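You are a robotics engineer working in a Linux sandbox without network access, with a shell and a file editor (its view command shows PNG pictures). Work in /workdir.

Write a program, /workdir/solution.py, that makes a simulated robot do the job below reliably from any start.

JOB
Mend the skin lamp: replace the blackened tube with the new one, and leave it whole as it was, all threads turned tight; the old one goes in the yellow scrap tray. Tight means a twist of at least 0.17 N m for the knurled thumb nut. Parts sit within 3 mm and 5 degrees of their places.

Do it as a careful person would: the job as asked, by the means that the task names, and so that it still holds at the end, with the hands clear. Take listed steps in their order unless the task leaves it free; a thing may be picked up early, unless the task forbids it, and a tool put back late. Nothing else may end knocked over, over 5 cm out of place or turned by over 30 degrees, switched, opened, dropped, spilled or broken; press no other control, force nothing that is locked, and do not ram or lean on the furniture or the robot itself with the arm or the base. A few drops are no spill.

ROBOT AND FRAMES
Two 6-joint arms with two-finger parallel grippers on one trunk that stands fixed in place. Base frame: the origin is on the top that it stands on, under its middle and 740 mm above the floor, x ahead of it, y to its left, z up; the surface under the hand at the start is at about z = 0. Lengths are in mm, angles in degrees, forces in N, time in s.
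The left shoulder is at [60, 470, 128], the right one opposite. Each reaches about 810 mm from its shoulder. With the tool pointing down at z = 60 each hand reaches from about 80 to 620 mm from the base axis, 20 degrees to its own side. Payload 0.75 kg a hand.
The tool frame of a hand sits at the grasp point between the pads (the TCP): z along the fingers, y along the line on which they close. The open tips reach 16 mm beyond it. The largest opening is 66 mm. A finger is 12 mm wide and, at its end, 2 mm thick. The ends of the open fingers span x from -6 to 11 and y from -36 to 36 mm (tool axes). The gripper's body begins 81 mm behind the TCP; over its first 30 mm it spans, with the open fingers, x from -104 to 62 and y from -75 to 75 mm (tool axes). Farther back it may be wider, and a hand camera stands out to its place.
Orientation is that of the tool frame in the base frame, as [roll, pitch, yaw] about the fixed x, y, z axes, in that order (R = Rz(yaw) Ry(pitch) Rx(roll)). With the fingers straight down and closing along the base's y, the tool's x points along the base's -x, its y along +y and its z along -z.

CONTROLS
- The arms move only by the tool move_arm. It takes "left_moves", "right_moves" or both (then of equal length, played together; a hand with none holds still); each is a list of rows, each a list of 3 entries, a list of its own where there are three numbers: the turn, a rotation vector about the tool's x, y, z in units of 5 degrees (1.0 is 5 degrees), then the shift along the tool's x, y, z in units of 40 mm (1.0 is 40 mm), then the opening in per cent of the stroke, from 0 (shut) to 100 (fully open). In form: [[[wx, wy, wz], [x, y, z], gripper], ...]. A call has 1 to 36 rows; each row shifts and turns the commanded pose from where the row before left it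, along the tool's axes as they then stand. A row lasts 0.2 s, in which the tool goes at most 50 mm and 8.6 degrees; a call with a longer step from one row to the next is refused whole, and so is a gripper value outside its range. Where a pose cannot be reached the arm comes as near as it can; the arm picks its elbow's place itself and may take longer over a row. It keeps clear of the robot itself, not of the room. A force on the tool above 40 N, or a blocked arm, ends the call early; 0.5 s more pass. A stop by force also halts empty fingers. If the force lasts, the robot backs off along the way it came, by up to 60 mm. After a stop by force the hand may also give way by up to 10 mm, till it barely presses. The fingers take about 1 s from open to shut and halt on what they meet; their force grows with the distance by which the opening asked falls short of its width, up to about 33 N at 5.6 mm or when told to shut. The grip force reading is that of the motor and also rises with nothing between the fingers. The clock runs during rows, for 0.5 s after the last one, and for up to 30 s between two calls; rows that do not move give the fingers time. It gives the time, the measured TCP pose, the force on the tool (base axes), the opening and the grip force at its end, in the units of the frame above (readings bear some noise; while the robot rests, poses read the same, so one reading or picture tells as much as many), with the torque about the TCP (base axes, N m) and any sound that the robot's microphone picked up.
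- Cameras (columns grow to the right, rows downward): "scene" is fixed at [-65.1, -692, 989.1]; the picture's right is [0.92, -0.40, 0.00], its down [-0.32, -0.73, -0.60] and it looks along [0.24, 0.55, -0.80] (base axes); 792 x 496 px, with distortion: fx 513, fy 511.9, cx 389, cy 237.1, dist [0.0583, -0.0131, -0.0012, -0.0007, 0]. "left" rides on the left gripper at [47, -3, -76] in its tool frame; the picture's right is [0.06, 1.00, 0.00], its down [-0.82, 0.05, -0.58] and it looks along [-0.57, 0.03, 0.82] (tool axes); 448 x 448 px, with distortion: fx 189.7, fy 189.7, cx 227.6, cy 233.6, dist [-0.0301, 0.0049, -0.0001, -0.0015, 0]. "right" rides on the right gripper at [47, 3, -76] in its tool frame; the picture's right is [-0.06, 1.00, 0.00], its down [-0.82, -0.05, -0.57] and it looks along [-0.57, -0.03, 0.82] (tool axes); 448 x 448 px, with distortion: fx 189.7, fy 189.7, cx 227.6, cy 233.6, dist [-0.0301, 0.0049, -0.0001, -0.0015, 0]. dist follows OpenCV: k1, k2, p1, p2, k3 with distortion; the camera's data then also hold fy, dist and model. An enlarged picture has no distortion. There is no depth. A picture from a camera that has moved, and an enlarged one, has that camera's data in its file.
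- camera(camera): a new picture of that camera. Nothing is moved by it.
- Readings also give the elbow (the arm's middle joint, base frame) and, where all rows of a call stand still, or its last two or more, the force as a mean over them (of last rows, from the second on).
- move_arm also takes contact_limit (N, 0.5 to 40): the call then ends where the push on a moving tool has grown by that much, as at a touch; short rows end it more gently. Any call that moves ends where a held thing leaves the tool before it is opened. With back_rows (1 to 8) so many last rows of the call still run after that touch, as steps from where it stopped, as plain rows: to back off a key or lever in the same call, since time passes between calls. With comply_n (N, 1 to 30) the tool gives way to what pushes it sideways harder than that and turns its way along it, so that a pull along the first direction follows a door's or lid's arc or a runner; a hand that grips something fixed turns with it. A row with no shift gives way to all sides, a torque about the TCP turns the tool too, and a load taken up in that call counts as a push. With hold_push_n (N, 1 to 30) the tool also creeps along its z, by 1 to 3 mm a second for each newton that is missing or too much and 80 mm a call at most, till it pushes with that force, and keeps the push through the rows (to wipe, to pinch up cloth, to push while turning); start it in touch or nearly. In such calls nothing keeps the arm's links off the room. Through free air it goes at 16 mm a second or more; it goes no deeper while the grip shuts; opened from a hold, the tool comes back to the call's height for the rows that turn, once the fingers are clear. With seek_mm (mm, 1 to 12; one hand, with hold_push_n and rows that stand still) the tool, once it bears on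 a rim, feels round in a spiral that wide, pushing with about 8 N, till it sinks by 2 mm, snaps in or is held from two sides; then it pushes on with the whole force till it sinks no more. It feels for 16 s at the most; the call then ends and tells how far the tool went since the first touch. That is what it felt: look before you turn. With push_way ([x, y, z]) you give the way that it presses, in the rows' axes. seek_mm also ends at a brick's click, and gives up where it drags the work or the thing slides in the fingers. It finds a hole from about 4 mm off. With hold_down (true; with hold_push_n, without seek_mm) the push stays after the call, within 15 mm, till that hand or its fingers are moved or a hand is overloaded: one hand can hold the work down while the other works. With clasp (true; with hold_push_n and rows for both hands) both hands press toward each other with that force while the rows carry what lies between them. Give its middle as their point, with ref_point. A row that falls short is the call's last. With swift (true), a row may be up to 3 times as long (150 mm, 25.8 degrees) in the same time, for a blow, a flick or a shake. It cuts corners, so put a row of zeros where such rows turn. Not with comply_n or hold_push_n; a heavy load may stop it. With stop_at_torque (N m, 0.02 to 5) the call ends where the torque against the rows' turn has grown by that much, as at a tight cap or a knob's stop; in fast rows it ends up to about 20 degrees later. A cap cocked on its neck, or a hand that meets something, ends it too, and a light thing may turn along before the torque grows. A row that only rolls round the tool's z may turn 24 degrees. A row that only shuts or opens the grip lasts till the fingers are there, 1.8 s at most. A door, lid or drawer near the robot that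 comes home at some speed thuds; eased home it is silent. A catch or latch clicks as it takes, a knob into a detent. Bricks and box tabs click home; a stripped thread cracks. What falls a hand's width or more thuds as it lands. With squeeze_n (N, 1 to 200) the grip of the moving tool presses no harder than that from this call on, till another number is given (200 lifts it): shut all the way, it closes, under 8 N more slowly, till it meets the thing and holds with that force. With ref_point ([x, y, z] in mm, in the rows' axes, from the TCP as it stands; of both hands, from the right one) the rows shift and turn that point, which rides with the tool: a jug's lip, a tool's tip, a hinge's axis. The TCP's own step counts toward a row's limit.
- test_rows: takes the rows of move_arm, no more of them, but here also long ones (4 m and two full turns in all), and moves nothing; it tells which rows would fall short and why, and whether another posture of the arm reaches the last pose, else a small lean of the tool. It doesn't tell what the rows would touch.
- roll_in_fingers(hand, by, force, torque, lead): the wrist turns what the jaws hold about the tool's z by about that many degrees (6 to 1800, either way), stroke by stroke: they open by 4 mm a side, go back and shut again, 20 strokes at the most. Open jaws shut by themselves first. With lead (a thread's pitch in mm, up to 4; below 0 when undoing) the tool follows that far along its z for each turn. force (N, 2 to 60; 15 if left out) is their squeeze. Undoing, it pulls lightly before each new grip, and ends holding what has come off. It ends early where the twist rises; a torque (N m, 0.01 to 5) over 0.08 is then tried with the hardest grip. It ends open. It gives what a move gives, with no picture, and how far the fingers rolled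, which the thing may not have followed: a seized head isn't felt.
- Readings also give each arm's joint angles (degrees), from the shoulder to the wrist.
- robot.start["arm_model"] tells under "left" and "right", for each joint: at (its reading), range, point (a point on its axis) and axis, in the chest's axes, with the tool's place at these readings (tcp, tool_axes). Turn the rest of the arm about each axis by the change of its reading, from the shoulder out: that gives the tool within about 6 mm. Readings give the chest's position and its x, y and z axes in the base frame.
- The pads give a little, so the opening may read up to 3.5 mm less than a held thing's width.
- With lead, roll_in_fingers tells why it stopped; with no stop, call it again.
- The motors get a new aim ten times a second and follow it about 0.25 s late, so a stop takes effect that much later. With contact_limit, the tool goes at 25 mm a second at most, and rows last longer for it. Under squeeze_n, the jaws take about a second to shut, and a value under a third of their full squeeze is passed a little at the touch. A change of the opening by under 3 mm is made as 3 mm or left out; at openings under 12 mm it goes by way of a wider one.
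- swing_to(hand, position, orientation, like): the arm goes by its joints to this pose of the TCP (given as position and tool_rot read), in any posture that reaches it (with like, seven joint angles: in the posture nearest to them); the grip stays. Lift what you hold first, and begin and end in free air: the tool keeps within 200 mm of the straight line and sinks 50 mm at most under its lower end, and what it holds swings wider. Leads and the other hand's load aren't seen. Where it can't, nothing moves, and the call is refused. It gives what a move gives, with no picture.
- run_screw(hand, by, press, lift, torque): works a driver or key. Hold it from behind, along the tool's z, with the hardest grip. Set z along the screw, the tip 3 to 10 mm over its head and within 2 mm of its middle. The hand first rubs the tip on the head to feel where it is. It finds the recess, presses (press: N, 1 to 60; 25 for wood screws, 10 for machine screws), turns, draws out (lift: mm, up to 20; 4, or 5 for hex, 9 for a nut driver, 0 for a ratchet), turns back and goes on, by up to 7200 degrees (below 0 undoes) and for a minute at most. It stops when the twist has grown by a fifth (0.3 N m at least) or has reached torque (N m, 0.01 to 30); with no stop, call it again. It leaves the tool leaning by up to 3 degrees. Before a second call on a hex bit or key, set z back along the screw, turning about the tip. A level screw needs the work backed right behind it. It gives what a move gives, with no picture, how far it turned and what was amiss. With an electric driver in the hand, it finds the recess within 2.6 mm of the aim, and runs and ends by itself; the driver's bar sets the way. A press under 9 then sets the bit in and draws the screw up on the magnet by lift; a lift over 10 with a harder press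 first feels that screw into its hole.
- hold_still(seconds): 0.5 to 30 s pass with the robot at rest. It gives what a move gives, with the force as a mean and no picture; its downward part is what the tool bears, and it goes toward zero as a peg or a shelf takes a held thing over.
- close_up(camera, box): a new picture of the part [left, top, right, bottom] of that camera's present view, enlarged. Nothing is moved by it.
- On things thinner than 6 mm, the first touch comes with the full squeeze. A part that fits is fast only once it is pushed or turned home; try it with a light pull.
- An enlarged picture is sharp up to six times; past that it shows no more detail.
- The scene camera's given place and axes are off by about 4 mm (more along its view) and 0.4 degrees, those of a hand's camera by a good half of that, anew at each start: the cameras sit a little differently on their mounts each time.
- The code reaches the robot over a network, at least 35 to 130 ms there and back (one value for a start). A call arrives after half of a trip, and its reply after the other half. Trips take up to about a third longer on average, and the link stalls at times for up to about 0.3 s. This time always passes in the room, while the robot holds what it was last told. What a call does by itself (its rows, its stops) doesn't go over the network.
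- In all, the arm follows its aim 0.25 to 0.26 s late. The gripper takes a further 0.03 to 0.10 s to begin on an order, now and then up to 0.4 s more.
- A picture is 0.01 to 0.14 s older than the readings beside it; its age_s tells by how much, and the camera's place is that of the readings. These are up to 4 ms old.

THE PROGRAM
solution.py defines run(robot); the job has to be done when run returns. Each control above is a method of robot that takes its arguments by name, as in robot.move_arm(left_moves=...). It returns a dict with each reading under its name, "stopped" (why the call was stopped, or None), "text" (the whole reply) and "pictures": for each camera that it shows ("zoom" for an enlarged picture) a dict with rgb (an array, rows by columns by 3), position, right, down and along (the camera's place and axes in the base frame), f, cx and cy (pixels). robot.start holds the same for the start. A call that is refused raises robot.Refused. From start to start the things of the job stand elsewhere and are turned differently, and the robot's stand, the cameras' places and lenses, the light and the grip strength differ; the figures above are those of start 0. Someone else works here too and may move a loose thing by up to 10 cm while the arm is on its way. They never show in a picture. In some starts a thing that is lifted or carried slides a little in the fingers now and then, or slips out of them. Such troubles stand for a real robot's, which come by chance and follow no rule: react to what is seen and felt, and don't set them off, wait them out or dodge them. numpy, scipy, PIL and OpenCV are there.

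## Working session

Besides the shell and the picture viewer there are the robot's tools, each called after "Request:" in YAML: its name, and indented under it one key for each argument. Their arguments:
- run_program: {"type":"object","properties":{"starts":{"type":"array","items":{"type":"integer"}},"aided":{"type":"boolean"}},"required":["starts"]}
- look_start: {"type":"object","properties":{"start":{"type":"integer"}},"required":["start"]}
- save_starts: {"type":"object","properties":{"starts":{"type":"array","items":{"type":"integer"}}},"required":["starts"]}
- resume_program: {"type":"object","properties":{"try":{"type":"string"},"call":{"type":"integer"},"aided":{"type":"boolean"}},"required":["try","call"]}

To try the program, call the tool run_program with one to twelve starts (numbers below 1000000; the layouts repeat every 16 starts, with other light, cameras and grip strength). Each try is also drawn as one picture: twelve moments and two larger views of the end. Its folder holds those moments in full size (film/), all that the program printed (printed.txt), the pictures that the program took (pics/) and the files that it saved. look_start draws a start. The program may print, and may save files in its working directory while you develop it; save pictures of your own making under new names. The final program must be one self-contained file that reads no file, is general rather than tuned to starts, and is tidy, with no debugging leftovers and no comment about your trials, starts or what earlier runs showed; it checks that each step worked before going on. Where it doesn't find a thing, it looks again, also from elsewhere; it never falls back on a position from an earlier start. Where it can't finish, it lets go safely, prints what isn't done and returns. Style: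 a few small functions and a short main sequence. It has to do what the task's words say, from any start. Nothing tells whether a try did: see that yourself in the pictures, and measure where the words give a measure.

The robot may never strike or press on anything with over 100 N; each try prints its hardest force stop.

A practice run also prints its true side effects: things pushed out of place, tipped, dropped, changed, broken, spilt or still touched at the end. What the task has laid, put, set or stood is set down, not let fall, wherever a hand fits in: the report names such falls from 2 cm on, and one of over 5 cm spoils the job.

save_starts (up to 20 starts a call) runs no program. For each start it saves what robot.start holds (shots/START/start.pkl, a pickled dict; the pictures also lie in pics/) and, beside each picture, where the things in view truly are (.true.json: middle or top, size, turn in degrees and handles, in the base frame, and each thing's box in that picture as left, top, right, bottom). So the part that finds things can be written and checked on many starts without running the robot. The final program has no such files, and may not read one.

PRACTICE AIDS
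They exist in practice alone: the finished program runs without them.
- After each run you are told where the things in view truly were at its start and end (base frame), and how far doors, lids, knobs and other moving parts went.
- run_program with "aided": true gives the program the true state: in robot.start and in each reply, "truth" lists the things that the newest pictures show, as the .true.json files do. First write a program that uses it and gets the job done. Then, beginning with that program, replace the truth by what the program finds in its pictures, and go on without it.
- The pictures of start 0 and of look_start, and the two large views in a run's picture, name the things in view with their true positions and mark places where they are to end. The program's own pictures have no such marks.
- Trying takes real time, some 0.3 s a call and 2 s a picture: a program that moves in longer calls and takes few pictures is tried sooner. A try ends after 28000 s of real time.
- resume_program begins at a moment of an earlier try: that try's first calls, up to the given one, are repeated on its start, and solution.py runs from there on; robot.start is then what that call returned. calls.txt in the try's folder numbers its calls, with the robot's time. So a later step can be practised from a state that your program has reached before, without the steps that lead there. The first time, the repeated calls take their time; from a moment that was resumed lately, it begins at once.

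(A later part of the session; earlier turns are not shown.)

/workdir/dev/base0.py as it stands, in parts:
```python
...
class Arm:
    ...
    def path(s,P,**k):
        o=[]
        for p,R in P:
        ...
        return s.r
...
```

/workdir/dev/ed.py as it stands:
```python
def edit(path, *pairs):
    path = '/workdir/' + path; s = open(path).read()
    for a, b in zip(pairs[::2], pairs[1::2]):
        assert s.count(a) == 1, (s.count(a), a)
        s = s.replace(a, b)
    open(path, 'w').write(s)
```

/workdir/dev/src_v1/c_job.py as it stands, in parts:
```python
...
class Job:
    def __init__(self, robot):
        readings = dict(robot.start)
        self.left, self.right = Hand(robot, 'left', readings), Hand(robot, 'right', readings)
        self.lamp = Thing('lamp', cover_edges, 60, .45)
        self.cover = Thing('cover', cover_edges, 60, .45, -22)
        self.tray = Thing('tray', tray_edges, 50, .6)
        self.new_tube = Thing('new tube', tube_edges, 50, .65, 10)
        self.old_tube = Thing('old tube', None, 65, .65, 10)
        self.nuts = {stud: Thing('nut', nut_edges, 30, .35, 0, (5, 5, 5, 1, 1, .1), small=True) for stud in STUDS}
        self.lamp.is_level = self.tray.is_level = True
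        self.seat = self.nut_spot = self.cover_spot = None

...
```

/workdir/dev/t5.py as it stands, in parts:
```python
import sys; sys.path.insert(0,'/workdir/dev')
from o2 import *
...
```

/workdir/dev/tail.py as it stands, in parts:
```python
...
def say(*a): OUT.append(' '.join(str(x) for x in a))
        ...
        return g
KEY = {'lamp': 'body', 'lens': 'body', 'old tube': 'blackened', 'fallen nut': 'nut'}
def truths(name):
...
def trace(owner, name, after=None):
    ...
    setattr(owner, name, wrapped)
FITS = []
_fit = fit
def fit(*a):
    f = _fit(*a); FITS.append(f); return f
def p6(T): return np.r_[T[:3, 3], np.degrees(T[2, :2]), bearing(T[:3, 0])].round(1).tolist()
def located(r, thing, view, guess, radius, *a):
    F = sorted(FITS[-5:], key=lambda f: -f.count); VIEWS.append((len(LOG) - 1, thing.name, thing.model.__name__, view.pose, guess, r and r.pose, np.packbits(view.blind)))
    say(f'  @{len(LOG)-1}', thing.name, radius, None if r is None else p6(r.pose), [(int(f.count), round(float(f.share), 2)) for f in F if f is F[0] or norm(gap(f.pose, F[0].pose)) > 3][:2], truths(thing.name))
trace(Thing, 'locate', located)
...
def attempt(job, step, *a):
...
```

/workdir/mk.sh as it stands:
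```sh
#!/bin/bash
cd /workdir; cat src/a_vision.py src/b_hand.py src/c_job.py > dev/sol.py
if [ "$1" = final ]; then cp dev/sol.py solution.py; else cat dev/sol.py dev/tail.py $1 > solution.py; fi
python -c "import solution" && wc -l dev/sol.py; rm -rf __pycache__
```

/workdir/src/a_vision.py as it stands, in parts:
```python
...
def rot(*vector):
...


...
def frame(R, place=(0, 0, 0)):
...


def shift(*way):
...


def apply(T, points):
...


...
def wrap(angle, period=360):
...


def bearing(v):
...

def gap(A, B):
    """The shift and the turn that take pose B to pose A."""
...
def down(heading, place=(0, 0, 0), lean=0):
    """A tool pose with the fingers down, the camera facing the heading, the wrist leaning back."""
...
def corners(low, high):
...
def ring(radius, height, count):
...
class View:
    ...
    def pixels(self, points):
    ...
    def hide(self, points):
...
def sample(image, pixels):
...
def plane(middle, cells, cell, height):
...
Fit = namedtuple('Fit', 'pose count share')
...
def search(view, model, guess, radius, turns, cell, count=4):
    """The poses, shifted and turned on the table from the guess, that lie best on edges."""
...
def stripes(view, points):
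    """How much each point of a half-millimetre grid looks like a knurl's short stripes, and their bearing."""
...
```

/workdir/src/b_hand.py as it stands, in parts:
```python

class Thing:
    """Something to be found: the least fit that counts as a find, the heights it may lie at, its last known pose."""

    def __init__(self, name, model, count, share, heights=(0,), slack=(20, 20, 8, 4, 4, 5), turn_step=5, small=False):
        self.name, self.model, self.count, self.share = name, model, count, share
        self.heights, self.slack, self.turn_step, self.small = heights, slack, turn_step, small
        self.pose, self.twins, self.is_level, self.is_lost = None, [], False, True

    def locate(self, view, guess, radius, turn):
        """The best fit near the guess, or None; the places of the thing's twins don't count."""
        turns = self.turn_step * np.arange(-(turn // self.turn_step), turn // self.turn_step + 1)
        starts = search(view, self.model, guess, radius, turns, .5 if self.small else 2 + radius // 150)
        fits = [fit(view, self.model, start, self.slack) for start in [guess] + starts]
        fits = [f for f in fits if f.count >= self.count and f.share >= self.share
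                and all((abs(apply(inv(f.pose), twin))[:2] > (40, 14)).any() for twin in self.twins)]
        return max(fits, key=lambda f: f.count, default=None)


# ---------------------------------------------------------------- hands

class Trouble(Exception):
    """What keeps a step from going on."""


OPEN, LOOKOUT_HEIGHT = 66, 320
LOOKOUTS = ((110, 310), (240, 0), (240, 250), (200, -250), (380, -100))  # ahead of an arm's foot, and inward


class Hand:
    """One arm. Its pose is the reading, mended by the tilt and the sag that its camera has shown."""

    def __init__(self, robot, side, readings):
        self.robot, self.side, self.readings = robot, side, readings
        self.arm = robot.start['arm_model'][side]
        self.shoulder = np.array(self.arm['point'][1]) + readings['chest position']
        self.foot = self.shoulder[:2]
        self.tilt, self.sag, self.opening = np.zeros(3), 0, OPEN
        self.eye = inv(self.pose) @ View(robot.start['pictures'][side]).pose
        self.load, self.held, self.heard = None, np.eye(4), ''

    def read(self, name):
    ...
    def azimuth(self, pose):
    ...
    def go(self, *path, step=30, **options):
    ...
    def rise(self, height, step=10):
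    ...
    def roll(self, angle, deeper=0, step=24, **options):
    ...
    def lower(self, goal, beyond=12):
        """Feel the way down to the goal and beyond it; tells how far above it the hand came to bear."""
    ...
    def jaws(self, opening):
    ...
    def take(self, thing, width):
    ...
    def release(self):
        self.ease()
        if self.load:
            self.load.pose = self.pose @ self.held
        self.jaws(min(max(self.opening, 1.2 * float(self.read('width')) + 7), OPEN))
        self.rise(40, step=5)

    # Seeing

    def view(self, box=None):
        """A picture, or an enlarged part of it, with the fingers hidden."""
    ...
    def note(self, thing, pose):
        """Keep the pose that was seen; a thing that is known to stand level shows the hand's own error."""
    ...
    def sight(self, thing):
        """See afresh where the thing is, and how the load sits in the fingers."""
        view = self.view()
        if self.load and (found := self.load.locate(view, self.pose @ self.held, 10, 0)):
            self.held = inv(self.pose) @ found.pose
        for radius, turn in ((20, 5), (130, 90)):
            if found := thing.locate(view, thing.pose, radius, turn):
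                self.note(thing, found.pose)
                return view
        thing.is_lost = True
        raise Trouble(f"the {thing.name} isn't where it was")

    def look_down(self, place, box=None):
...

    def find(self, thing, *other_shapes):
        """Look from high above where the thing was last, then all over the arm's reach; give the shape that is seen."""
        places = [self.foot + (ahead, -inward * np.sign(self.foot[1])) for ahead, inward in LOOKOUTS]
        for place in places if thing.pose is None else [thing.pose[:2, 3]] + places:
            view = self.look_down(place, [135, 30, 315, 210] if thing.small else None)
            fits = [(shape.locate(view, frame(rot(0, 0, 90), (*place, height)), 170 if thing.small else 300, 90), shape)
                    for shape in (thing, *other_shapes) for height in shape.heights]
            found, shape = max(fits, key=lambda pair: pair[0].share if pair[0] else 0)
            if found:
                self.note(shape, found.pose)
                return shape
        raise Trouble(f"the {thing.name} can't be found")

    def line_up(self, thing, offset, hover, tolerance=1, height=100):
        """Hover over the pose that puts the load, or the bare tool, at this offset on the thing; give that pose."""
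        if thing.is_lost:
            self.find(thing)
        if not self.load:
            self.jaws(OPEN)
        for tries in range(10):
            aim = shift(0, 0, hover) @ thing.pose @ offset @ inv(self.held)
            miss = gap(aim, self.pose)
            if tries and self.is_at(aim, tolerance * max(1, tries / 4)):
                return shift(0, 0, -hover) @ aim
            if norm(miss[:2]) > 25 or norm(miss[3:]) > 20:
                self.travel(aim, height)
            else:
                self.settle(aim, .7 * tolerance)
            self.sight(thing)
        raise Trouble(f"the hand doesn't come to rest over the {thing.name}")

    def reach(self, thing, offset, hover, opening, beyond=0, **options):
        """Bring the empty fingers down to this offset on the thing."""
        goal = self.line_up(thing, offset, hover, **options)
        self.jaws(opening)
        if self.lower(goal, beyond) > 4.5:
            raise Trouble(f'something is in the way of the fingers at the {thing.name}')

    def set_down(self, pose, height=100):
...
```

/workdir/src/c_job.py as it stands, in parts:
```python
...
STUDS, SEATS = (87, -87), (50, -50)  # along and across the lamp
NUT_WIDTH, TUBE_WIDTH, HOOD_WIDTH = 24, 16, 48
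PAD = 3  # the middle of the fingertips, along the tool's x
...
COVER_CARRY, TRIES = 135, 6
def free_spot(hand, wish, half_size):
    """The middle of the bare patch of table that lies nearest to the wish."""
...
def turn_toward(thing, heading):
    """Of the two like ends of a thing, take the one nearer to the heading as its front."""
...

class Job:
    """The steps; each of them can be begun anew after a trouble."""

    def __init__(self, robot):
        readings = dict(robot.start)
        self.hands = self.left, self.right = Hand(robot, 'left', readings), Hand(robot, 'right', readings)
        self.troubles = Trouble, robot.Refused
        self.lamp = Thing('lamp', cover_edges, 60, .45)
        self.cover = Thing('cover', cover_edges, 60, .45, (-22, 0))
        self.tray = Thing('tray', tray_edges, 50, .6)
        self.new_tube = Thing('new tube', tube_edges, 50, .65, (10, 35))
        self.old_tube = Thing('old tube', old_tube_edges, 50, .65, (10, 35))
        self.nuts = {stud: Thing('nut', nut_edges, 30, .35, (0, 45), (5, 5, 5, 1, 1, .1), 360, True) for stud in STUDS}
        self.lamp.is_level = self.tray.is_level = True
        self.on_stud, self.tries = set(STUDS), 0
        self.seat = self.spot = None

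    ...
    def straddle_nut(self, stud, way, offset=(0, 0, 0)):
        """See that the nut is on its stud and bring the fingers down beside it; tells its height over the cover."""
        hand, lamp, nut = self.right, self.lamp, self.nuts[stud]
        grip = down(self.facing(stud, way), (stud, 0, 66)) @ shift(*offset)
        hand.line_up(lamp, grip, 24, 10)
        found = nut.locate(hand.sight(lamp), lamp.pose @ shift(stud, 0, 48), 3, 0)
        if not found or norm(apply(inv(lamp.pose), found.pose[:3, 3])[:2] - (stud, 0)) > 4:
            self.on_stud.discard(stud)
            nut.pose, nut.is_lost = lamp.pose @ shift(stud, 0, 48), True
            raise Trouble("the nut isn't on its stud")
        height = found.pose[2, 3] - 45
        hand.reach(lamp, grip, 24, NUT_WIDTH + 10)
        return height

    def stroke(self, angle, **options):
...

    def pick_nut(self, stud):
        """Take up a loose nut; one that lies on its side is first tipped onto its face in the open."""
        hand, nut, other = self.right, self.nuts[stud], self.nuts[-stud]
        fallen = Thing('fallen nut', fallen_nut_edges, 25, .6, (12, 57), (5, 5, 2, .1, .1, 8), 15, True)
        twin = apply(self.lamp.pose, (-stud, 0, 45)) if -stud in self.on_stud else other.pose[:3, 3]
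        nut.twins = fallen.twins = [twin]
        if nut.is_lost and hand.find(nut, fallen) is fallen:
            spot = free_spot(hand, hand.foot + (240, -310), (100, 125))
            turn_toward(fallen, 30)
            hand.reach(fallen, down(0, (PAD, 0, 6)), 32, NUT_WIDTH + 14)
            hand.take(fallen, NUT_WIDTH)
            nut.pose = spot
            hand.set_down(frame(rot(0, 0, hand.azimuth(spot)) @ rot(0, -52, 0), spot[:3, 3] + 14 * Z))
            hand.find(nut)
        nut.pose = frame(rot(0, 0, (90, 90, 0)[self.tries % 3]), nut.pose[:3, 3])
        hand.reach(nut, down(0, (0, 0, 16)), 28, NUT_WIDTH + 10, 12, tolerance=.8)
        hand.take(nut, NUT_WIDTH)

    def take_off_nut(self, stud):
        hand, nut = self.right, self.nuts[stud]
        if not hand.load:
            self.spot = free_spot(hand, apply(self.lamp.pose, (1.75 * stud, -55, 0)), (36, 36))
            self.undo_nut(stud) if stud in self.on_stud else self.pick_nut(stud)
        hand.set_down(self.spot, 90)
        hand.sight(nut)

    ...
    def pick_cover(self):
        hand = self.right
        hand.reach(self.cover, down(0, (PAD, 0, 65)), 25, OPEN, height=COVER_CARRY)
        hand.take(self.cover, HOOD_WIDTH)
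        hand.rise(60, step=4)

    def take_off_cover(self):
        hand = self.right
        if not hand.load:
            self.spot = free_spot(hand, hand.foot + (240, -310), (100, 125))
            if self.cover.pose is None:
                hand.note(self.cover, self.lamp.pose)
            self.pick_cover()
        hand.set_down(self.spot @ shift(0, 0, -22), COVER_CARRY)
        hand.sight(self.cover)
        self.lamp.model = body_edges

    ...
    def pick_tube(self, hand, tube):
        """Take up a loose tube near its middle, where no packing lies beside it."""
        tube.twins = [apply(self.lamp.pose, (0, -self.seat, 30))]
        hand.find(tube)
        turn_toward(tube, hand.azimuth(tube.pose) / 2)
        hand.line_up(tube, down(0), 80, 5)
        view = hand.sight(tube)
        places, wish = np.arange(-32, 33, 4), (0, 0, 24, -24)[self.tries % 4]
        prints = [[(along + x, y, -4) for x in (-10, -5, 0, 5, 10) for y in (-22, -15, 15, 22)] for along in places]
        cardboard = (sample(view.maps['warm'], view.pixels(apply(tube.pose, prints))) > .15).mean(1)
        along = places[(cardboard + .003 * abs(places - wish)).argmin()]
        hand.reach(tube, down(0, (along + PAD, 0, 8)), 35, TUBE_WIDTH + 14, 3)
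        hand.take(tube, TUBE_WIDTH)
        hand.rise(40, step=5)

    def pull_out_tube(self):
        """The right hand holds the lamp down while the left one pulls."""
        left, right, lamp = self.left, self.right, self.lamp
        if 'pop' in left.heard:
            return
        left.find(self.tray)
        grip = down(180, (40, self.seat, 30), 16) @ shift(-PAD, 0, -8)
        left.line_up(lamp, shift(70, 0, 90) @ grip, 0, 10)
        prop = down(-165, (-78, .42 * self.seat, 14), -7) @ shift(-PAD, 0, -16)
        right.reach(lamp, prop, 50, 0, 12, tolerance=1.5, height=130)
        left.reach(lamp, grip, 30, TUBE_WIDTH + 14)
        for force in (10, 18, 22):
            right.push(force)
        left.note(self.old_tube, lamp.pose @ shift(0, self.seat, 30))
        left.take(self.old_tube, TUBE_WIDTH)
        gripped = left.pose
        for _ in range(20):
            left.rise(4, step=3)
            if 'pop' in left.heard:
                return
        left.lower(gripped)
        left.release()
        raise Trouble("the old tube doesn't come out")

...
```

```bash
cd /workdir && python - <<'E'
import sys; sys.path.insert(0,'/workdir/dev')
from ed import edit
s=open('src/b_hand.py').read()
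a=s.index('class Thing'); b=s.index('# ---------------------------------------------------------------- hands')
s=s[:a]+'''class Thing:
    """Something to be found, with the least fit that counts as a find and its last known pose."""

    def __init__(self, name, model, count, share, height=0, slack=(20, 20, 8, 4, 4, 5)):
        self.name, self.model, self.count, self.share = name, model, count, share
        self.height, self.slack = height, slack
        self.pose, self.twins, self.is_level, self.is_lost = None, [], False, True

    def fits(self, view, guess, radius, turn):
        starts = search(view, self.model, guess, radius, np.arange(-turn, turn + 1, 5), 2 + radius // 150)
        return [fit(view, self.model, start, self.slack) for start in [guess] + starts]

    def locate(self, view, guess, radius, turn=0):
        """The thing's pose near the guess, or None; the places of its twins don't count."""
        fits = [f for f in self.fits(view, guess, radius, turn) if f.count >= self.count and f.share >= self.share
                and all(norm(f.pose[:2, 3] - twin[:2]) > 25 for twin in self.twins)]
        return max(fits, key=lambda f: f.count).pose if fits else None


class Nut(Thing):
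    """A nut that stands on its boss or on its head."""

    def __init__(self):
        super().__init__('nut', nut_edges, 30, .35, slack=(5, 5, 5, 1, 1, .1))

    def fits(self, view, guess, radius, turn):
        for start in [guess] + search(view, self.model, guess, radius, [0], .5):
            found = fit(view, self.model, start, self.slack)
            top = view.pixels(apply(found.pose, ring(8, 16, 20)[0]))
            if np.median(abs(sample(view.maps['warm'], top))) < .12:
                yield found


class LyingNut(Thing):
    """A nut on its side, with its axis along x; it is known by its knurl."""

    def __init__(self):
        super().__init__('lying nut', None, .24, .24)

    def fits(self, view, guess, radius, turn):
        points = plane(guess[:3, 3], 2 * radius + 40, .5, guess[2, 3] + 22)
        points, score, angle = (grid[40:-40, 40:-40] for grid in (points, *stripes(view, points)))
        for _ in range(4):
            best, heading = np.unravel_index(score.argmax(), score.shape), bearing(guess[:3, 0])
            pose = frame(rot(0, 0, heading + wrap(angle[best] - heading, 180)), points[best] - 22 * Z)
            yield Fit(pose, score[best], score[best])
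            score[norm(points - points[best], axis=2) < 15] = -1


'''+s[b:]
a=s.index('    def find(self'); b=s.index('    def line_up')
s=s[:a]+'''    def lookouts(self, thing):
        """The places to look down on: where the thing was last, then all over the arm's reach."""
        places = [self.foot + (ahead, -inward * np.sign(self.foot[1])) for ahead, inward in LOOKOUTS]
        return places if thing.pose is None else [thing.pose[:2, 3]] + places

    def find(self, thing):
        for place in self.lookouts(thing):
            view = self.look_down(place)
            for height in (thing.height, thing.height + 25):
                pose = thing.locate(view, frame(rot(0, 0, 90), (*place, height)), 300, 90)
                if pose is not None:
                    return self.note(thing, pose)
        raise Trouble(f"the {thing.name} can't be found")

'''+s[b:]
open('src/b_hand.py','w').write(s)
edit('src/b_hand.py',
'''        if self.load and (found := self.load.locate(view, self.pose @ self.held, 10, 0)):
            self.held = inv(self.pose) @ found.pose
        for radius, turn in ((20, 5), (130, 90)):
            if found := thing.locate(view, thing.pose, radius, turn):
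                self.note(thing, found.pose)
''','''        if self.load:
            pose = self.load.locate(view, self.pose @ self.held, 10)
            self.held = self.held if pose is None else inv(self.pose) @ pose
        for radius, turn in ((20, 5), (130, 90)):
            pose = thing.locate(view, thing.pose, radius, turn)
            if pose is not None:
                self.note(thing, pose)
''',
'''    def reach(self, thing, offset, hover, opening, beyond=0, **options):
        """Bring the empty fingers down to this offset on the thing."""
        goal = self.line_up(thing, offset, hover, **options)
        self.jaws(opening)
        if self.lower(goal, beyond) > 4.5:
            raise Trouble(f'something is in the way of the fingers at the {thing.name}')
''','''    def reach(self, goal, opening, beyond=0):
        self.jaws(opening)
        if self.lower(goal, beyond) > 4.5:
            raise Trouble('something is in the way of the fingers')
''',
"LOOKOUTS = ((110, 310), (240, 0), (240, 250), (200, -250), (380, -100))  # ahead of an arm's foot, and inward",
"# Places to look for things, ahead of an arm's foot and inward from it.\nLOOKOUTS = (110, 310), (240, 0), (240, 250), (200, -250), (380, -100), (200, 420), (140, 140), (100, 490)")
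edit('src/c_job.py',
"cover_edges, 60, .45, (-22, 0))","cover_edges, 60, .45, -22)",
"'new tube', tube_edges, 50, .65, (10, 35))","'new tube', tube_edges, 50, .65, 10)",
"old_tube_edges, 50, .65, (10, 35))","old_tube_edges, 50, .65, 10)",
"Thing('nut', nut_edges, 30, .35, (0, 45), (5, 5, 5, 1, 1, .1), 360, True)","Nut()",
'''        hand.line_up(lamp, grip, 24, 10)
        found = nut.locate(hand.sight(lamp), lamp.pose @ shift(stud, 0, 48), 3, 0)
        if not found or norm(apply(inv(lamp.pose), found.pose[:3, 3])[:2] - (stud, 0)) > 4:
            self.on_stud.discard(stud)
            nut.pose, nut.is_lost = lamp.pose @ shift(stud, 0, 48), True
            raise Trouble("the nut isn't on its stud")
        height = found.pose[2, 3] - 45
        hand.reach(lamp, grip, 24, NUT_WIDTH + 10)
        return height
''','''        goal = hand.line_up(lamp, grip, 24)
        nut.pose = lamp.pose @ shift(stud, 0, 48)
        seen = nut.locate(hand.view(), nut.pose, 3)
        if seen is None or norm(gap(seen, nut.pose)[:2]) > 5:
            self.on_stud.discard(stud)
            nut.is_lost = True
            raise Trouble("the nut isn't on its stud")
        hand.reach(goal, NUT_WIDTH + 10)
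        return seen[2, 3] - 45
''',
'''        hand.reach(self.cover, down(0, (PAD, 0, 65)), 25, OPEN, height=COVER_CARRY)
''','''        hand.reach(hand.line_up(self.cover, down(0, (PAD, 0, 65)), 25, height=COVER_CARRY), OPEN)
''',
"hand.reach(tube, down(0, (along + PAD, 0, 8)), 35, TUBE_WIDTH + 14, 3)","hand.reach(hand.line_up(tube, down(0, (along + PAD, 0, 8)), 35), TUBE_WIDTH + 14, 3)",
"right.reach(lamp, prop, 50, 0, 12, tolerance=1.5, height=130)","right.reach(right.line_up(lamp, prop, 50, 1.5, 130), 0, 12)",
"left.reach(lamp, grip, 30, TUBE_WIDTH + 14)","left.reach(left.line_up(lamp, grip, 30), TUBE_WIDTH + 14)",
'''class Job:''','''def open_spot(hand):
    return free_spot(hand, hand.foot + (240, -310), (100, 125))


def is_upside_down(hand, nut):
    """Set the fingertips on the nut's head and feel for a boss between them."""
    goal = hand.line_up(nut, down(0, (PAD, 0, 26)), 18, .8)
    hand.jaws(19)
    hand.lower(goal)
    hand.jaws(0)
    width = hand.read('width')
    hand.release()
    if width > 18:
        raise Trouble('the fingertips missed the top of the nut')
    return width > 8


def tip_over(hand, nut, spot):
    """Carry the nut to the open spot or, once it is there, give it a quarter turn by leaning the hand."""
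    leans = (-32, 50) if norm(gap(nut.pose, spot)[:2]) < 60 else (0, 0)
    before, after = (down(0, 9 * Z, lean) @ shift(-PAD, 0, -10) for lean in leans)
    hand.reach(hand.line_up(nut, before, 30, 1.5), NUT_WIDTH + 14, 3)
    hand.take(nut, NUT_WIDTH)
    hand.set_down(spot @ after @ hand.held, 50 if any(leans) else 95)


class Job:''',
"            self.spot = free_spot(hand, hand.foot + (240, -310), (100, 125))\n            if","            self.spot = open_spot(hand)\n            if",
"hand.set_down(self.spot, 90)","hand.set_down(self.spot, 82)")
s=open('src/c_job.py').read()
a=s.index('    def pick_nut'); b=s.index('    def take_off_nut')
s=s[:a]+'''    def find_nut(self, stud):
        """Look for a lost nut on the cover and on the table; gives it as it stands or lies."""
        hand, lamp, nut, lying = self.right, self.lamp, self.nuts[stud], LyingNut()
        nut.twins = lying.twins = [] if -stud in self.on_stud else [self.nuts[-stud].pose[:3, 3]]
        for place in hand.lookouts(nut):
            view = hand.look_down(place, [135, 30, 315, 210])
            view.hide(corners((-55, -55, 0), (55, 55, 60)))  # the trunk's foot
            for height, half_size in ((45, (62, 62)), (0, (100, 76))):
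                view.hide(apply(lamp.pose, corners((*half_size, 45), (*np.negative(half_size), height))))
                for shape in (nut, lying):
                    pose = shape.locate(view, frame(rot(0, 0, 90), (*place, height)), 170)
                    if pose is not None and (height == 0 or (abs(inv(lamp.pose) @ pose)[:2, 3] < (100, 76)).all()):
                        nut.pose = pose
                        hand.note(shape, pose)
                        return shape
        raise Trouble("the nut can't be found")

    def stand_up_nut(self, stud):
        hand, nut = self.right, self.nuts[stud]
        spot = open_spot(hand)
        spot = frame(rot(0, 0, hand.azimuth(spot)), spot[:3, 3])
        for _ in range(7):
            shape = self.find_nut(stud)
            if shape is nut:
                nut.pose = frame(rot(0, 0, hand.azimuth(nut.pose) - 90 * (self.tries % 3 == 2)), nut.pose[:3, 3])
                if not is_upside_down(hand, nut):
                    return
            turn_toward(shape, hand.azimuth(shape.pose) / 2)
            tip_over(hand, shape, spot)
            nut.pose = spot
        raise Trouble("the nut doesn't come to stand on its boss")

    def pick_nut(self, stud):
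        hand, nut = self.right, self.nuts[stud]
        if nut.is_lost or self.nut_astray:
            self.nut_astray = True
            self.stand_up_nut(stud)
            self.nut_astray = False
        nut.pose = frame(rot(0, 0, 90 * (self.tries % 3 != 2)), nut.pose[:3, 3])
        hand.reach(hand.line_up(nut, down(0, (0, 0, 17)), 27, .8), NUT_WIDTH + 10, 12)
        hand.take(nut, NUT_WIDTH)

'''+s[b:]
s=s.replace("self.on_stud, self.tries = set(STUDS), 0","self.on_stud, self.nut_astray, self.tries = set(STUDS), False, 0")
open('src/c_job.py','w').write(s)
edit('dev/tail.py',"r and r.pose, np","r, np","p6(r.pose)","p6(r)","thing.model.__name__, view","getattr(thing.model, '__name__', ''), view","'fallen nut'","'lying nut'",
'''FITS = []
_fit = fit
def fit(*a):
    f = _fit(*a); FITS.append(f); return f
''','''FITS = []
def _keep(f):
    def fits(*a): FITS[:] = f(*a); return list(FITS)
    return fits
for _c in (Thing, Nut, LyingNut): _c.fits = _keep(_c.fits)
''',"FITS[-5:]","FITS")
E
cat > dev/x2.py <<'E'
def _run(robot):
    rng = np.random.default_rng(int(robot.start['pictures']['scene']['rgb'].sum()))
    job = Job(robot); hand = job.right; job.attempt(job.survey)
    sd = hand.set_down; todo = [1]
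    def set_down(pose, height=100):
        if todo and height == 82:
            todo.pop(); goal = pose @ inv(hand.held); part = rng.uniform(0, 1.3); P = hand.pose
            hand.go(shift(*(min(part, 1) * (goal - P)[:2, 3]), 0) @ P)
            hand.opening = OPEN; hand.roll(0); hand.opening = 0; hand.rise(10); hand.roll(0)
            say('DROP', part, truths('nut'))
        sd(pose, height)
    hand.set_down = set_down
    for stud in STUDS:
        todo[:] = [1]; print(job.attempt(job.take_off_nut, stud), truths('nut'))
E
./mk.sh dev/x2.py
```

```text
985 dev/sol.py
```

Request:
run_program:
  starts: [16,22,23,25]
  aided: true

```text
start 16: the program ran to its end; ended at 502 s after 262 calls; force stops 1, the hardest at 45 N; side effects: w scrap was pushed out of place; w lamp body was pushed out of place; picture: runs/023_start16/film.png
truly, at the start (base frame, mm): lamp front cover middle [134.0, -130.0, 43.0], turned -90.0 degrees; white tube middle [84.0, -130.0, 30.0], turned -90.0 degrees; new tube middle [300.0, -514.0, 10.0], turned 135.0 degrees; knurled thumb nut middle [134.0, -43.0, 53.0], turned -90.0 degrees; knurled thumb nut middle [134.0, -217.0, 53.0], turned -90.0 degrees; blackened tube middle [184.0, -130.0, 30.0], turned -90.0 degrees; yellow scrap tray top [254.0, 160.0, 4.0], turned -90.0 degrees; lens tissue box middle [559.0, 420.0, 25.0], turned -79.0 degrees; tube packing rest middle [246.0, -483.0, 10.0], turned -77.0 degrees; leaflet middle [466.0, -169.0, 133.0], turned -83.0 degrees; skin lamp body middle [134.0, -198.0, 28.0], turned -90.0 degrees; drying beads tub middle [559.0, 800.0, 45.0], turned -102.0 degrees; yellow scrap tray middle [254.0, 160.0, 14.0], turned -90.0 degrees
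truly, at the end (base frame, mm): lamp front cover middle [190.0, 110.0, 43.0], turned -90.0 degrees; white tube middle [140.0, 110.0, 30.0], turned -90.0 degrees; new tube middle [300.0, -514.0, 10.0], turned 135.0 degrees; knurled thumb nut middle [86.0, 142.0, 12.0], turned 93.0 degrees; knurled thumb nut middle [274.0, -42.0, 8.0], turned 43.0 degrees; blackened tube middle [240.0, 110.0, 30.0], turned -90.0 degrees; yellow scrap tray top [273.0, 307.0, 4.0], turned -92.0 degrees; skin lamp body middle [191.0, 42.0, 28.0], turned -90.0 degrees; leaflet middle [466.0, -169.0, 133.0], turned -83.0 degrees; yellow scrap tray middle [273.0, 307.0, 14.0], turned -92.0 degrees; lens tissue box middle [559.0, 420.0, 25.0], turned -79.0 degrees; tube packing rest middle [246.0, -483.0, 10.0], turned -77.0 degrees
take_off_nut: the nut slipped out of the fingers
take_off_nut: the nut isn't where it was
take_off_nut: stopped in row 6 (right hand): the force on the tool passed its limit at 45 N (the readings are from after the stop); the commanded pose is now the measured one
True [([86.0, 142.0, 12.0], 93.0, 90), ([191.0, 25.0, 53.0], -91.0, 0)]
take_off_nut: the lamp isn't where it was
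take_off_nut: the nut slipped out of the fingers
True [([86.0, 142.0, 12.0], 93.0, 90), ([274.0, -42.0, 8.0], 43.0, 0)]
calls 262 real 392

start 22: the program ran to its end; ended at 587 s after 301 calls; force stops 0; side effects: none; picture: runs/023_start22/film.png
truly, at the start (base frame, mm): lamp front cover middle [134.0, -130.0, 43.0], turned -90.0 degrees; white tube middle [84.0, -130.0, 30.0], turned -90.0 degrees; new tube middle [337.0, -359.0, 11.0], turned -17.0 degrees; knurled thumb nut middle [134.0, -43.0, 53.0], turned -90.0 degrees; knurled thumb nut middle [134.0, -217.0, 53.0], turned -90.0 degrees; blackened tube middle [184.0, -130.0, 30.0], turned -90.0 degrees; yellow scrap tray top [254.0, 160.0, 4.0], turned -90.0 degrees; tube packing rest middle [372.0, -406.0, 10.0], turned -124.0 degrees; lens tissue box middle [559.0, 420.0, 25.0], turned -79.0 degrees; skin lamp body middle [134.0, -197.0, 28.0], turned -90.0 degrees; drying beads tub middle [559.0, 800.0, 45.0], turned -102.0 degrees; yellow scrap tray middle [254.0, 160.0, 14.0], turned -90.0 degrees; leaflet middle [480.0, -68.0, 133.0], turned -101.0 degrees
truly, at the end (base frame, mm): lamp front cover middle [133.0, -140.0, 43.0], turned -88.0 degrees; white tube middle [83.0, -141.0, 30.0], turned -89.0 degrees; new tube middle [337.0, -359.0, 11.0], turned -17.0 degrees; knurled thumb nut middle [66.0, 9.0, 8.0], turned 121.0 degrees; knurled thumb nut middle [311.0, -144.0, 12.0], turned -86.0 degrees; blackened tube middle [183.0, -140.0, 30.0], turned -89.0 degrees; yellow scrap tray top [254.0, 160.0, 4.0], turned -90.0 degrees; skin lamp body middle [134.0, -208.0, 28.0], turned -89.0 degrees; leaflet middle [564.0, -63.0, 133.0], turned -90.0 degrees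; tube packing rest middle [372.0, -406.0, 10.0], turned -124.0 degrees; yellow scrap tray middle [254.0, 160.0, 14.0], turned -90.0 degrees; lens tissue box middle [559.0, 420.0, 25.0], turned -79.0 degrees
take_off_nut: the nut slipped out of the fingers
take_off_nut: the right arm can't get there
take_off_nut: the right arm can't get there
take_off_nut: the right arm can't get there
take_off_nut: the right arm can't get there
take_off_nut: the right arm can't get there
False [([66.0, 9.0, 8.0], 121.0, 0), ([135.0, -224.0, 53.0], -89.0, 0)]
take_off_nut: the nut slipped out of the fingers
take_off_nut: the nut isn't where it was
take_off_nut: the nut isn't where it was
take_off_nut: the lying nut isn't where it was
take_off_nut: the nut isn't where it was
take_off_nut: the nut isn't where it was
False [([66.0, 9.0, 8.0], 121.0, 0), ([311.0, -144.0, 12.0], -86.0, 90)]
calls 301 real 434

start 23: the program ran to its end; ended at 326 s after 183 calls; force stops 0; side effects: w lamp nut1 is still touched; picture: runs/023_start23/film.png
truly, at the start (base frame, mm): lamp front cover middle [134.0, -130.0, 43.0], turned -90.0 degrees; white tube middle [84.0, -130.0, 30.0], turned -90.0 degrees; new tube middle [298.0, -407.0, 12.0], turned -154.0 degrees; knurled thumb nut middle [134.0, -43.0, 53.0], turned -90.0 degrees; knurled thumb nut middle [134.0, -217.0, 53.0], turned -90.0 degrees; blackened tube middle [184.0, -130.0, 30.0], turned -90.0 degrees; yellow scrap tray top [254.0, 160.0, 4.0], turned -90.0 degrees; lens tissue box middle [559.0, 420.0, 25.0], turned -79.0 degrees; tube packing rest middle [315.0, -374.0, 10.0], turned -93.0 degrees; yellow scrap tray middle [254.0, 160.0, 14.0], turned -90.0 degrees; drying beads tub middle [559.0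, 800.0, 45.0], turned -102.0 degrees; skin lamp body middle [134.0, -198.0, 28.0], turned -90.0 degrees; leaflet middle [494.0, -112.0, 133.0], turned -81.0 degrees
truly, at the end (base frame, mm): lamp front cover middle [136.0, -132.0, 43.0], turned -91.0 degrees; white tube middle [86.0, -132.0, 30.0], turned -91.0 degrees; new tube middle [298.0, -407.0, 12.0], turned -154.0 degrees; knurled thumb nut middle [172.0, -12.0, 120.0], turned -61.0 degrees; knurled thumb nut middle [135.0, -219.0, 53.0], turned -91.0 degrees; blackened tube middle [186.0, -133.0, 30.0], turned -91.0 degrees; yellow scrap tray top [254.0, 160.0, 4.0], turned -90.0 degrees; skin lamp body middle [135.0, -200.0, 28.0], turned -91.0 degrees; yellow scrap tray middle [254.0, 160.0, 14.0], turned -90.0 degrees; leaflet middle [494.0, -112.0, 133.0], turned -81.0 degrees; lens tissue box middle [559.0, 420.0, 25.0], turned -79.0 degrees; tube packing rest middle [315.0, -374.0, 10.0], turned -93.0 degrees
take_off_nut: the nut slipped out of the fingers
take_off_nut: the right arm can't get there
take_off_nut: the right arm can't get there
take_off_nut: the right arm can't get there
take_off_nut: the right arm can't get there
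take_off_nut: the right arm can't get there
False [([175.0, -8.0, 92.0], -62.0, 178), ([135.0, -219.0, 53.0], -91.0, 0)]
take_off_nut: the right arm can't get there
take_off_nut: the right arm can't get there
take_off_nut: the right arm can't get there
take_off_nut: the right arm can't get there
take_off_nut: the right arm can't get there
take_off_nut: the right arm can't get there
False [([172.0, -12.0, 120.0], -61.0, 178), ([135.0, -219.0, 53.0], -91.0, 0)]
calls 183 real 244

start 25: the program ran to its end; ended at 408 s after 194 calls; force stops 0; side effects: none; picture: runs/023_start25/film.png
truly, at the start (base frame, mm): lamp front cover middle [134.0, -130.0, 43.0], turned -90.0 degrees; white tube middle [84.0, -130.0, 30.0], turned -90.0 degrees; new tube middle [222.0, -646.0, 8.0], turned 46.0 degrees; knurled thumb nut middle [134.0, -43.0, 53.0], turned -90.0 degrees; knurled thumb nut middle [134.0, -217.0, 53.0], turned -90.0 degrees; blackened tube middle [184.0, -130.0, 30.0], turned -90.0 degrees; yellow scrap tray top [254.0, 160.0, 4.0], turned -90.0 degrees; lens tissue box middle [559.0, 420.0, 25.0], turned -79.0 degrees; leaflet middle [471.0, -217.0, 133.0], turned -81.0 degrees; tube packing rest middle [193.0, -511.0, 10.0], turned -110.0 degrees; yellow scrap tray middle [254.0, 160.0, 14.0], turned -90.0 degrees; drying beads tub middle [559.0, 800.0, 45.0], turned -102.0 degrees; skin lamp body middle [134.0, -198.0, 28.0], turned -90.0 degrees
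truly, at the end (base frame, mm): lamp front cover middle [133.0, -135.0, 43.0], turned -90.0 degrees; white tube middle [83.0, -136.0, 30.0], turned -90.0 degrees; new tube middle [222.0, -646.0, 8.0], turned 46.0 degrees; knurled thumb nut middle [168.0, 10.0, 8.0], turned -155.0 degrees; knurled thumb nut middle [180.0, -280.0, 8.0], turned 83.0 degrees; blackened tube middle [183.0, -135.0, 30.0], turned -90.0 degrees; yellow scrap tray top [254.0, 160.0, 4.0], turned -90.0 degrees; lens tissue box middle [559.0, 420.0, 25.0], turned -79.0 degrees; tube packing rest middle [193.0, -511.0, 10.0], turned -110.0 degrees; yellow scrap tray middle [254.0, 160.0, 14.0], turned -90.0 degrees
take_off_nut: the nut slipped out of the fingers
take_off_nut: there is no bare patch of table
take_off_nut: there is no bare patch of table
take_off_nut: there is no bare patch of table
take_off_nut: there is no bare patch of table
take_off_nut: there is no bare patch of table
False [([168.0, 10.0, 8.0], -155.0, 0), ([134.0, -220.0, 53.0], -90.0, 0)]
take_off_nut: the nut slipped out of the fingers
take_off_nut: there is no bare patch of table
take_off_nut: there is no bare patch of table
take_off_nut: there is no bare patch of table
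take_off_nut: there is no bare patch of table
take_off_nut: there is no bare patch of table
False [([168.0, 10.0, 8.0], -155.0, 0), ([180.0, -280.0, 8.0], 83.0, 180)]
calls 194 real 303
```

```bash
cd /workdir && cat > dev/tv.sh <<'E'
#!/bin/bash
# tv.sh run from to [width]
awk -v a=$2 -v b=$3 '{ if (match($0,/[#@][0-9]+/)) n=substr($0,RSTART+1,RLENGTH-1)+0; if (n>=a && n<=b) print }' /workdir/runs/$1/trace.txt | grep -vE "go<settle|roll<jaws<(line_up|stroke|reach)|roll<stroke|rise<ease" | sed -E "s/\.0([],)])/\1/g; s/\{'contact_limit': 6\}//; s/the force on the tool changed/T/; s/ Mz [-0-9.]+//; s/^  (#[0-9]+) [0-9.]+/\1/; s/held \[0, 0, 0, 0, 0, 0\]//; s/, /,/g; s/  +/ /g" | cut -c1-${4:-150}
E
chmod +x dev/tv.sh; dev/tv.sh 023_start16 74 125; grep -n "== " runs/023_start16/trace.txt | tail -12 | tr '\n' ' '
```

```text
#74 r go<rise<undo_nut [134.1,-52,79.7] J 150.0 F [0.6,1,-7.5] w 23.4 
 @75 nut 10 [134,-53,63.1,-2,0.4,90.4] [(62,0.95),(17,0.26)] [([134,-47,71],-153,2),([134,-220,53],-90,0)]
 @75 lamp 20 [134.8,-138.1,0.2,-0,-0,90.2] [(168,0.72),(41,0.15)] [([134,-200,28],-90,0)]
#76 r go<set_down<take_off_nut [172.6,2.9,92.5] J 147.4 F [-3.7,-13.1,-2] w 23.4 
#77 r roll<set_down<take_off_nut [172.4,4,92.5] J 147.3 F [2.8,7.9,2.7] w 66.0 
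#78 r go<rise<set_down [172.8,3.3,96] J 147.3 F [-2.2,-6.1,-4.7] w 6.0 
!! TROUBLE ('the nut slipped out of the fingers',) #78
#79 r roll<jaws<release [173.3,3.2,96] J 147.3 F [-1.7,-7,-1.4] w 14.0 
#80 r go<rise<release [173.4,2.8,129.5] J 147.3 F [-0.1,1.8,-5.9] w 14.0 
== take_off_nut [87] #80
#81 r go<travel<look_down [187.7,12.5,255.9] J 75.2 F [1.5,6.9,6.8] w 65.5 
== pick_nut [87] #82
== stand_up_nut [87] #82
#83 r go<travel<look_down [286.1,-687.1,312.4] J -44.8 F [-5.5,6.7,-7.6] w 65.5 
#84 r go<travel<look_down [300.5,-781.5,309.9] J -52.6 F [-3,4.2,-2] w 65.5 
== find_nut [87] #85
#86 r go<travel<look_down [179.4,-43.7,305.4] J 74.4 F [-5,-15.6,-10.8] w 65.5 
#87 r go<travel<look_down [172.1,0.1,249.8] J 76.6 F [-2.1,-8.5,-1.7] w 65.5 
 @88 nut 170 None [(24,0.3),(24,0.3)] [([88,-15,12],100,90),([134,-220,53],-90,0)]
 @88 lying nut 170 [91.3,-29.9,45,0,0,1.1] [(0,0.24),(0,0.21)] [([88,-15,12],100,90),([134,-220,53],-90,0)]
 @88 nut 170 [89.7,-26.2,-0.3,0,0,90] [(35,0.49),(29,0.42)] [([88,-15,12],100,90),([134,-220,53],-90,0)]
#90 r go<travel<line_up [90.4,-21.4,105.3] J -1.3 F [0.7,2.4,4] w 65.5 
 @91 nut 20 None [(29,0.36),(24,0.3)] [([88,-15,12],100,90),([134,-220,53],-90,0)]
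 @91 nut 130 None [(19,0.24),(15,0.19)] [([88,-15,12],100,90),([134,-220,53],-90,0)]
!! TROUBLE ("the nut isn't where it was",) #91
#92 r roll<jaws<release [90.4,-21.4,104.7] J -1.3 F [0.7,2.9,5] w 65.5 
#93 r go<rise<release [90.2,-25,127.5] J -1.3 F [0.1,0.9,-6.1] w 65.5 
== take_off_nut [87] #93
#94 r go<travel<look_down [187.2,12.9,254.8] J 75.1 F [-3.7,-11.9,-5.8] w 65.5 
== pick_nut [87] #95
== stand_up_nut [87] #95
#96 r go<travel<look_down [285.2,-685.1,310.8] J -44.9 F [-4.6,6.9,-5.9] w 65.5 
#97 r go<travel<look_down [300.7,-780.1,307.4] J -52.5 F [-7.5,10.1,-10.2] w 65.5 
== find_nut [87] #98
#99 r go<travel<look_down [95.3,-51.4,305.7] J 85.1 F [-1.6,-14.2,-9.7] w 65.5 
#100 r go<travel<look_down [88.8,-27.6,301.4] J 86.3 F [-1.2,-17.6,-13.7] w 65.5 
 @101 nut 170 [85.6,-28.8,44.2,0,0,90] [(34,0.42),(26,0.33)] [([88,-15,12],100,90),([134,-220,53],-90,0)]
 @101 lying nut 170 None [(0,0.17),(0,0.11)] [([88,-15,12],100,90),([134,-220,53],-90,0)]
 @101 nut 170 [91.9,-26,0.7,0,-0,90] [(30,0.39),(28,0.42)] [([88,-15,12],100,90),([134,-220,53],-90,0)]
!! TROUBLE ('stopped in row 6 (right hand): the force on the tool passed its limit at 45 N (the readings are from after the stop); the commanded pose 
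#105 r roll<jaws<release [88.7,-22.3,62.3] J 88.0 F [0.6,5.3,4.8] w 65.9 ['stops so far: 1,the hardest at 45 N']
#106 r go<rise<release [88.4,-24.2,90.9] J 88.2 F [0,1.1,-6.3] w 65.5 ['stops so far: 1,the hardest at 45 N']
== take_off_nut [87] #106
#107 r go<travel<look_down [188.4,12.2,254.2] J 75.3 F [-6.2,-18.9,-8.3] w 65.5 ['stops so far: 1,the hardest at 45 N']
== pick_nut [87] #108
== stand_up_nut [87] #108
#109 r go<travel<look_down [286.5,-687.5,306.8] J -45.0 F [-5.9,6.4,-7.7] w 65.5 ['stops so far: 1,the hardest at 45 N']
#110 r go<travel<look_down [301.7,-781.9,304.3] J -52.8 F [-7,9.5,-9.8] w 65.5 ['stops so far: 1,the hardest at 45 N']
== find_nut [87] #111
#112 r go<travel<look_down [97,-50.7,305.7] J 84.7 F [-0.9,-14.9,-10.5] w 65.5 ['stops so far: 1,the hardest at 45 N']
#113 r go<travel<look_down [89.8,-27.1,301.6] J 86.0 F [-1.6,-17.6,-11.1] w 65.5 ['stops so far: 1,the hardest at 45 N']
 @114 nut 170 [85.3,-28.8,44.2,0,0,90] [(31,0.39),(29,0.36)] [([88,-15,12],100,90),([134,-220,53],-90,0)]
 @114 lying nut 170 None [(0,0.17),(0,0.13)] [([88,-15,12],100,90),([134,-220,53],-90,0)]
 @114 nut 170 None [(29,0.37),(24,0.36)] [([88,-15,12],100,90),([134,-220,53],-90,0)]
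 @114 lying nut 170 None [(0,0.23),(0,0.14)] [([88,-15,12],100,90),([134,-220,53],-90,0)]
#115 r go<travel<look_down [169.2,-156.8,318.7] J 70.6 F [3.5,11.1,7.5] w 65.5 ['stops so far: 1,the hardest at 45 N']
 @116 nut 170 [135.1,-225.2,46.3,0.1,-0,90] [(71,0.89),(17,0.24)] [([88,-15,12],100,90),([134,-220,53],-90,0)]
#118 r go<travel<line_up [138.3,-221.7,107.5] J -2.9 F [0.7,0.6,4] w 65.5 ['stops so far: 1,the hardest at 45 N']
 @119 nut 20 [132.6,-223.3,45.8,-0,0.1,73] [(71,0.89),(21,0.26)] [([88,-15,12],100,90),([134,-220,53],-90,0)]
 @122 nut 20 [132.6,-223.2,45.2,-0,-0,73] [(72,0.9),(21,0.26)] [([88,-15,12],100,90),([134,-220,53],-90,0)]
 lined nut [-0.24 0.31 0.58 0.24 0.01 0.01] tilt [-2.04 -0.98 0. ] sag 1.6 
#123 r roll<jaws<is_upside_down [133.2,-220.2,90.3] J -2.3 F [1.2,2.5,3.9] w 19.4 ['stops so far: 1,the hardest at 45 N']
#124 r go<lower<is_upside_down [133.7,-219.9,78.3] J -2.4 F [-0.3,0.8,3.7] w 19.4 row 8 T ['stops so far: 1,the hardest at 45 N']
#125 r go<lower<is_upside_down [133.7,-220,78.3] J -2.2 F [-0.8,-3.3,0.8] w 19.2 row 3 T ['stops so far: 1,the hardest at 45 N']
127:== stand_up_nut [87] #108 130:== find_nut [87] #111 173:== take_off_nut [-87] #145 175:== undo_nut [-87] #147 176:== straddle_nut [-87, -1] #147 184:== take_off_nut [-87] #152 186:== undo_nut [-87] #154 187:== straddle_nut [-87, -1] #154 259:== take_off_nut [-87] #221 261:== pick_nut [-87] #223 262:== stand_up_nut [-87] #223 265:== find_nut [-87] #226 
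```

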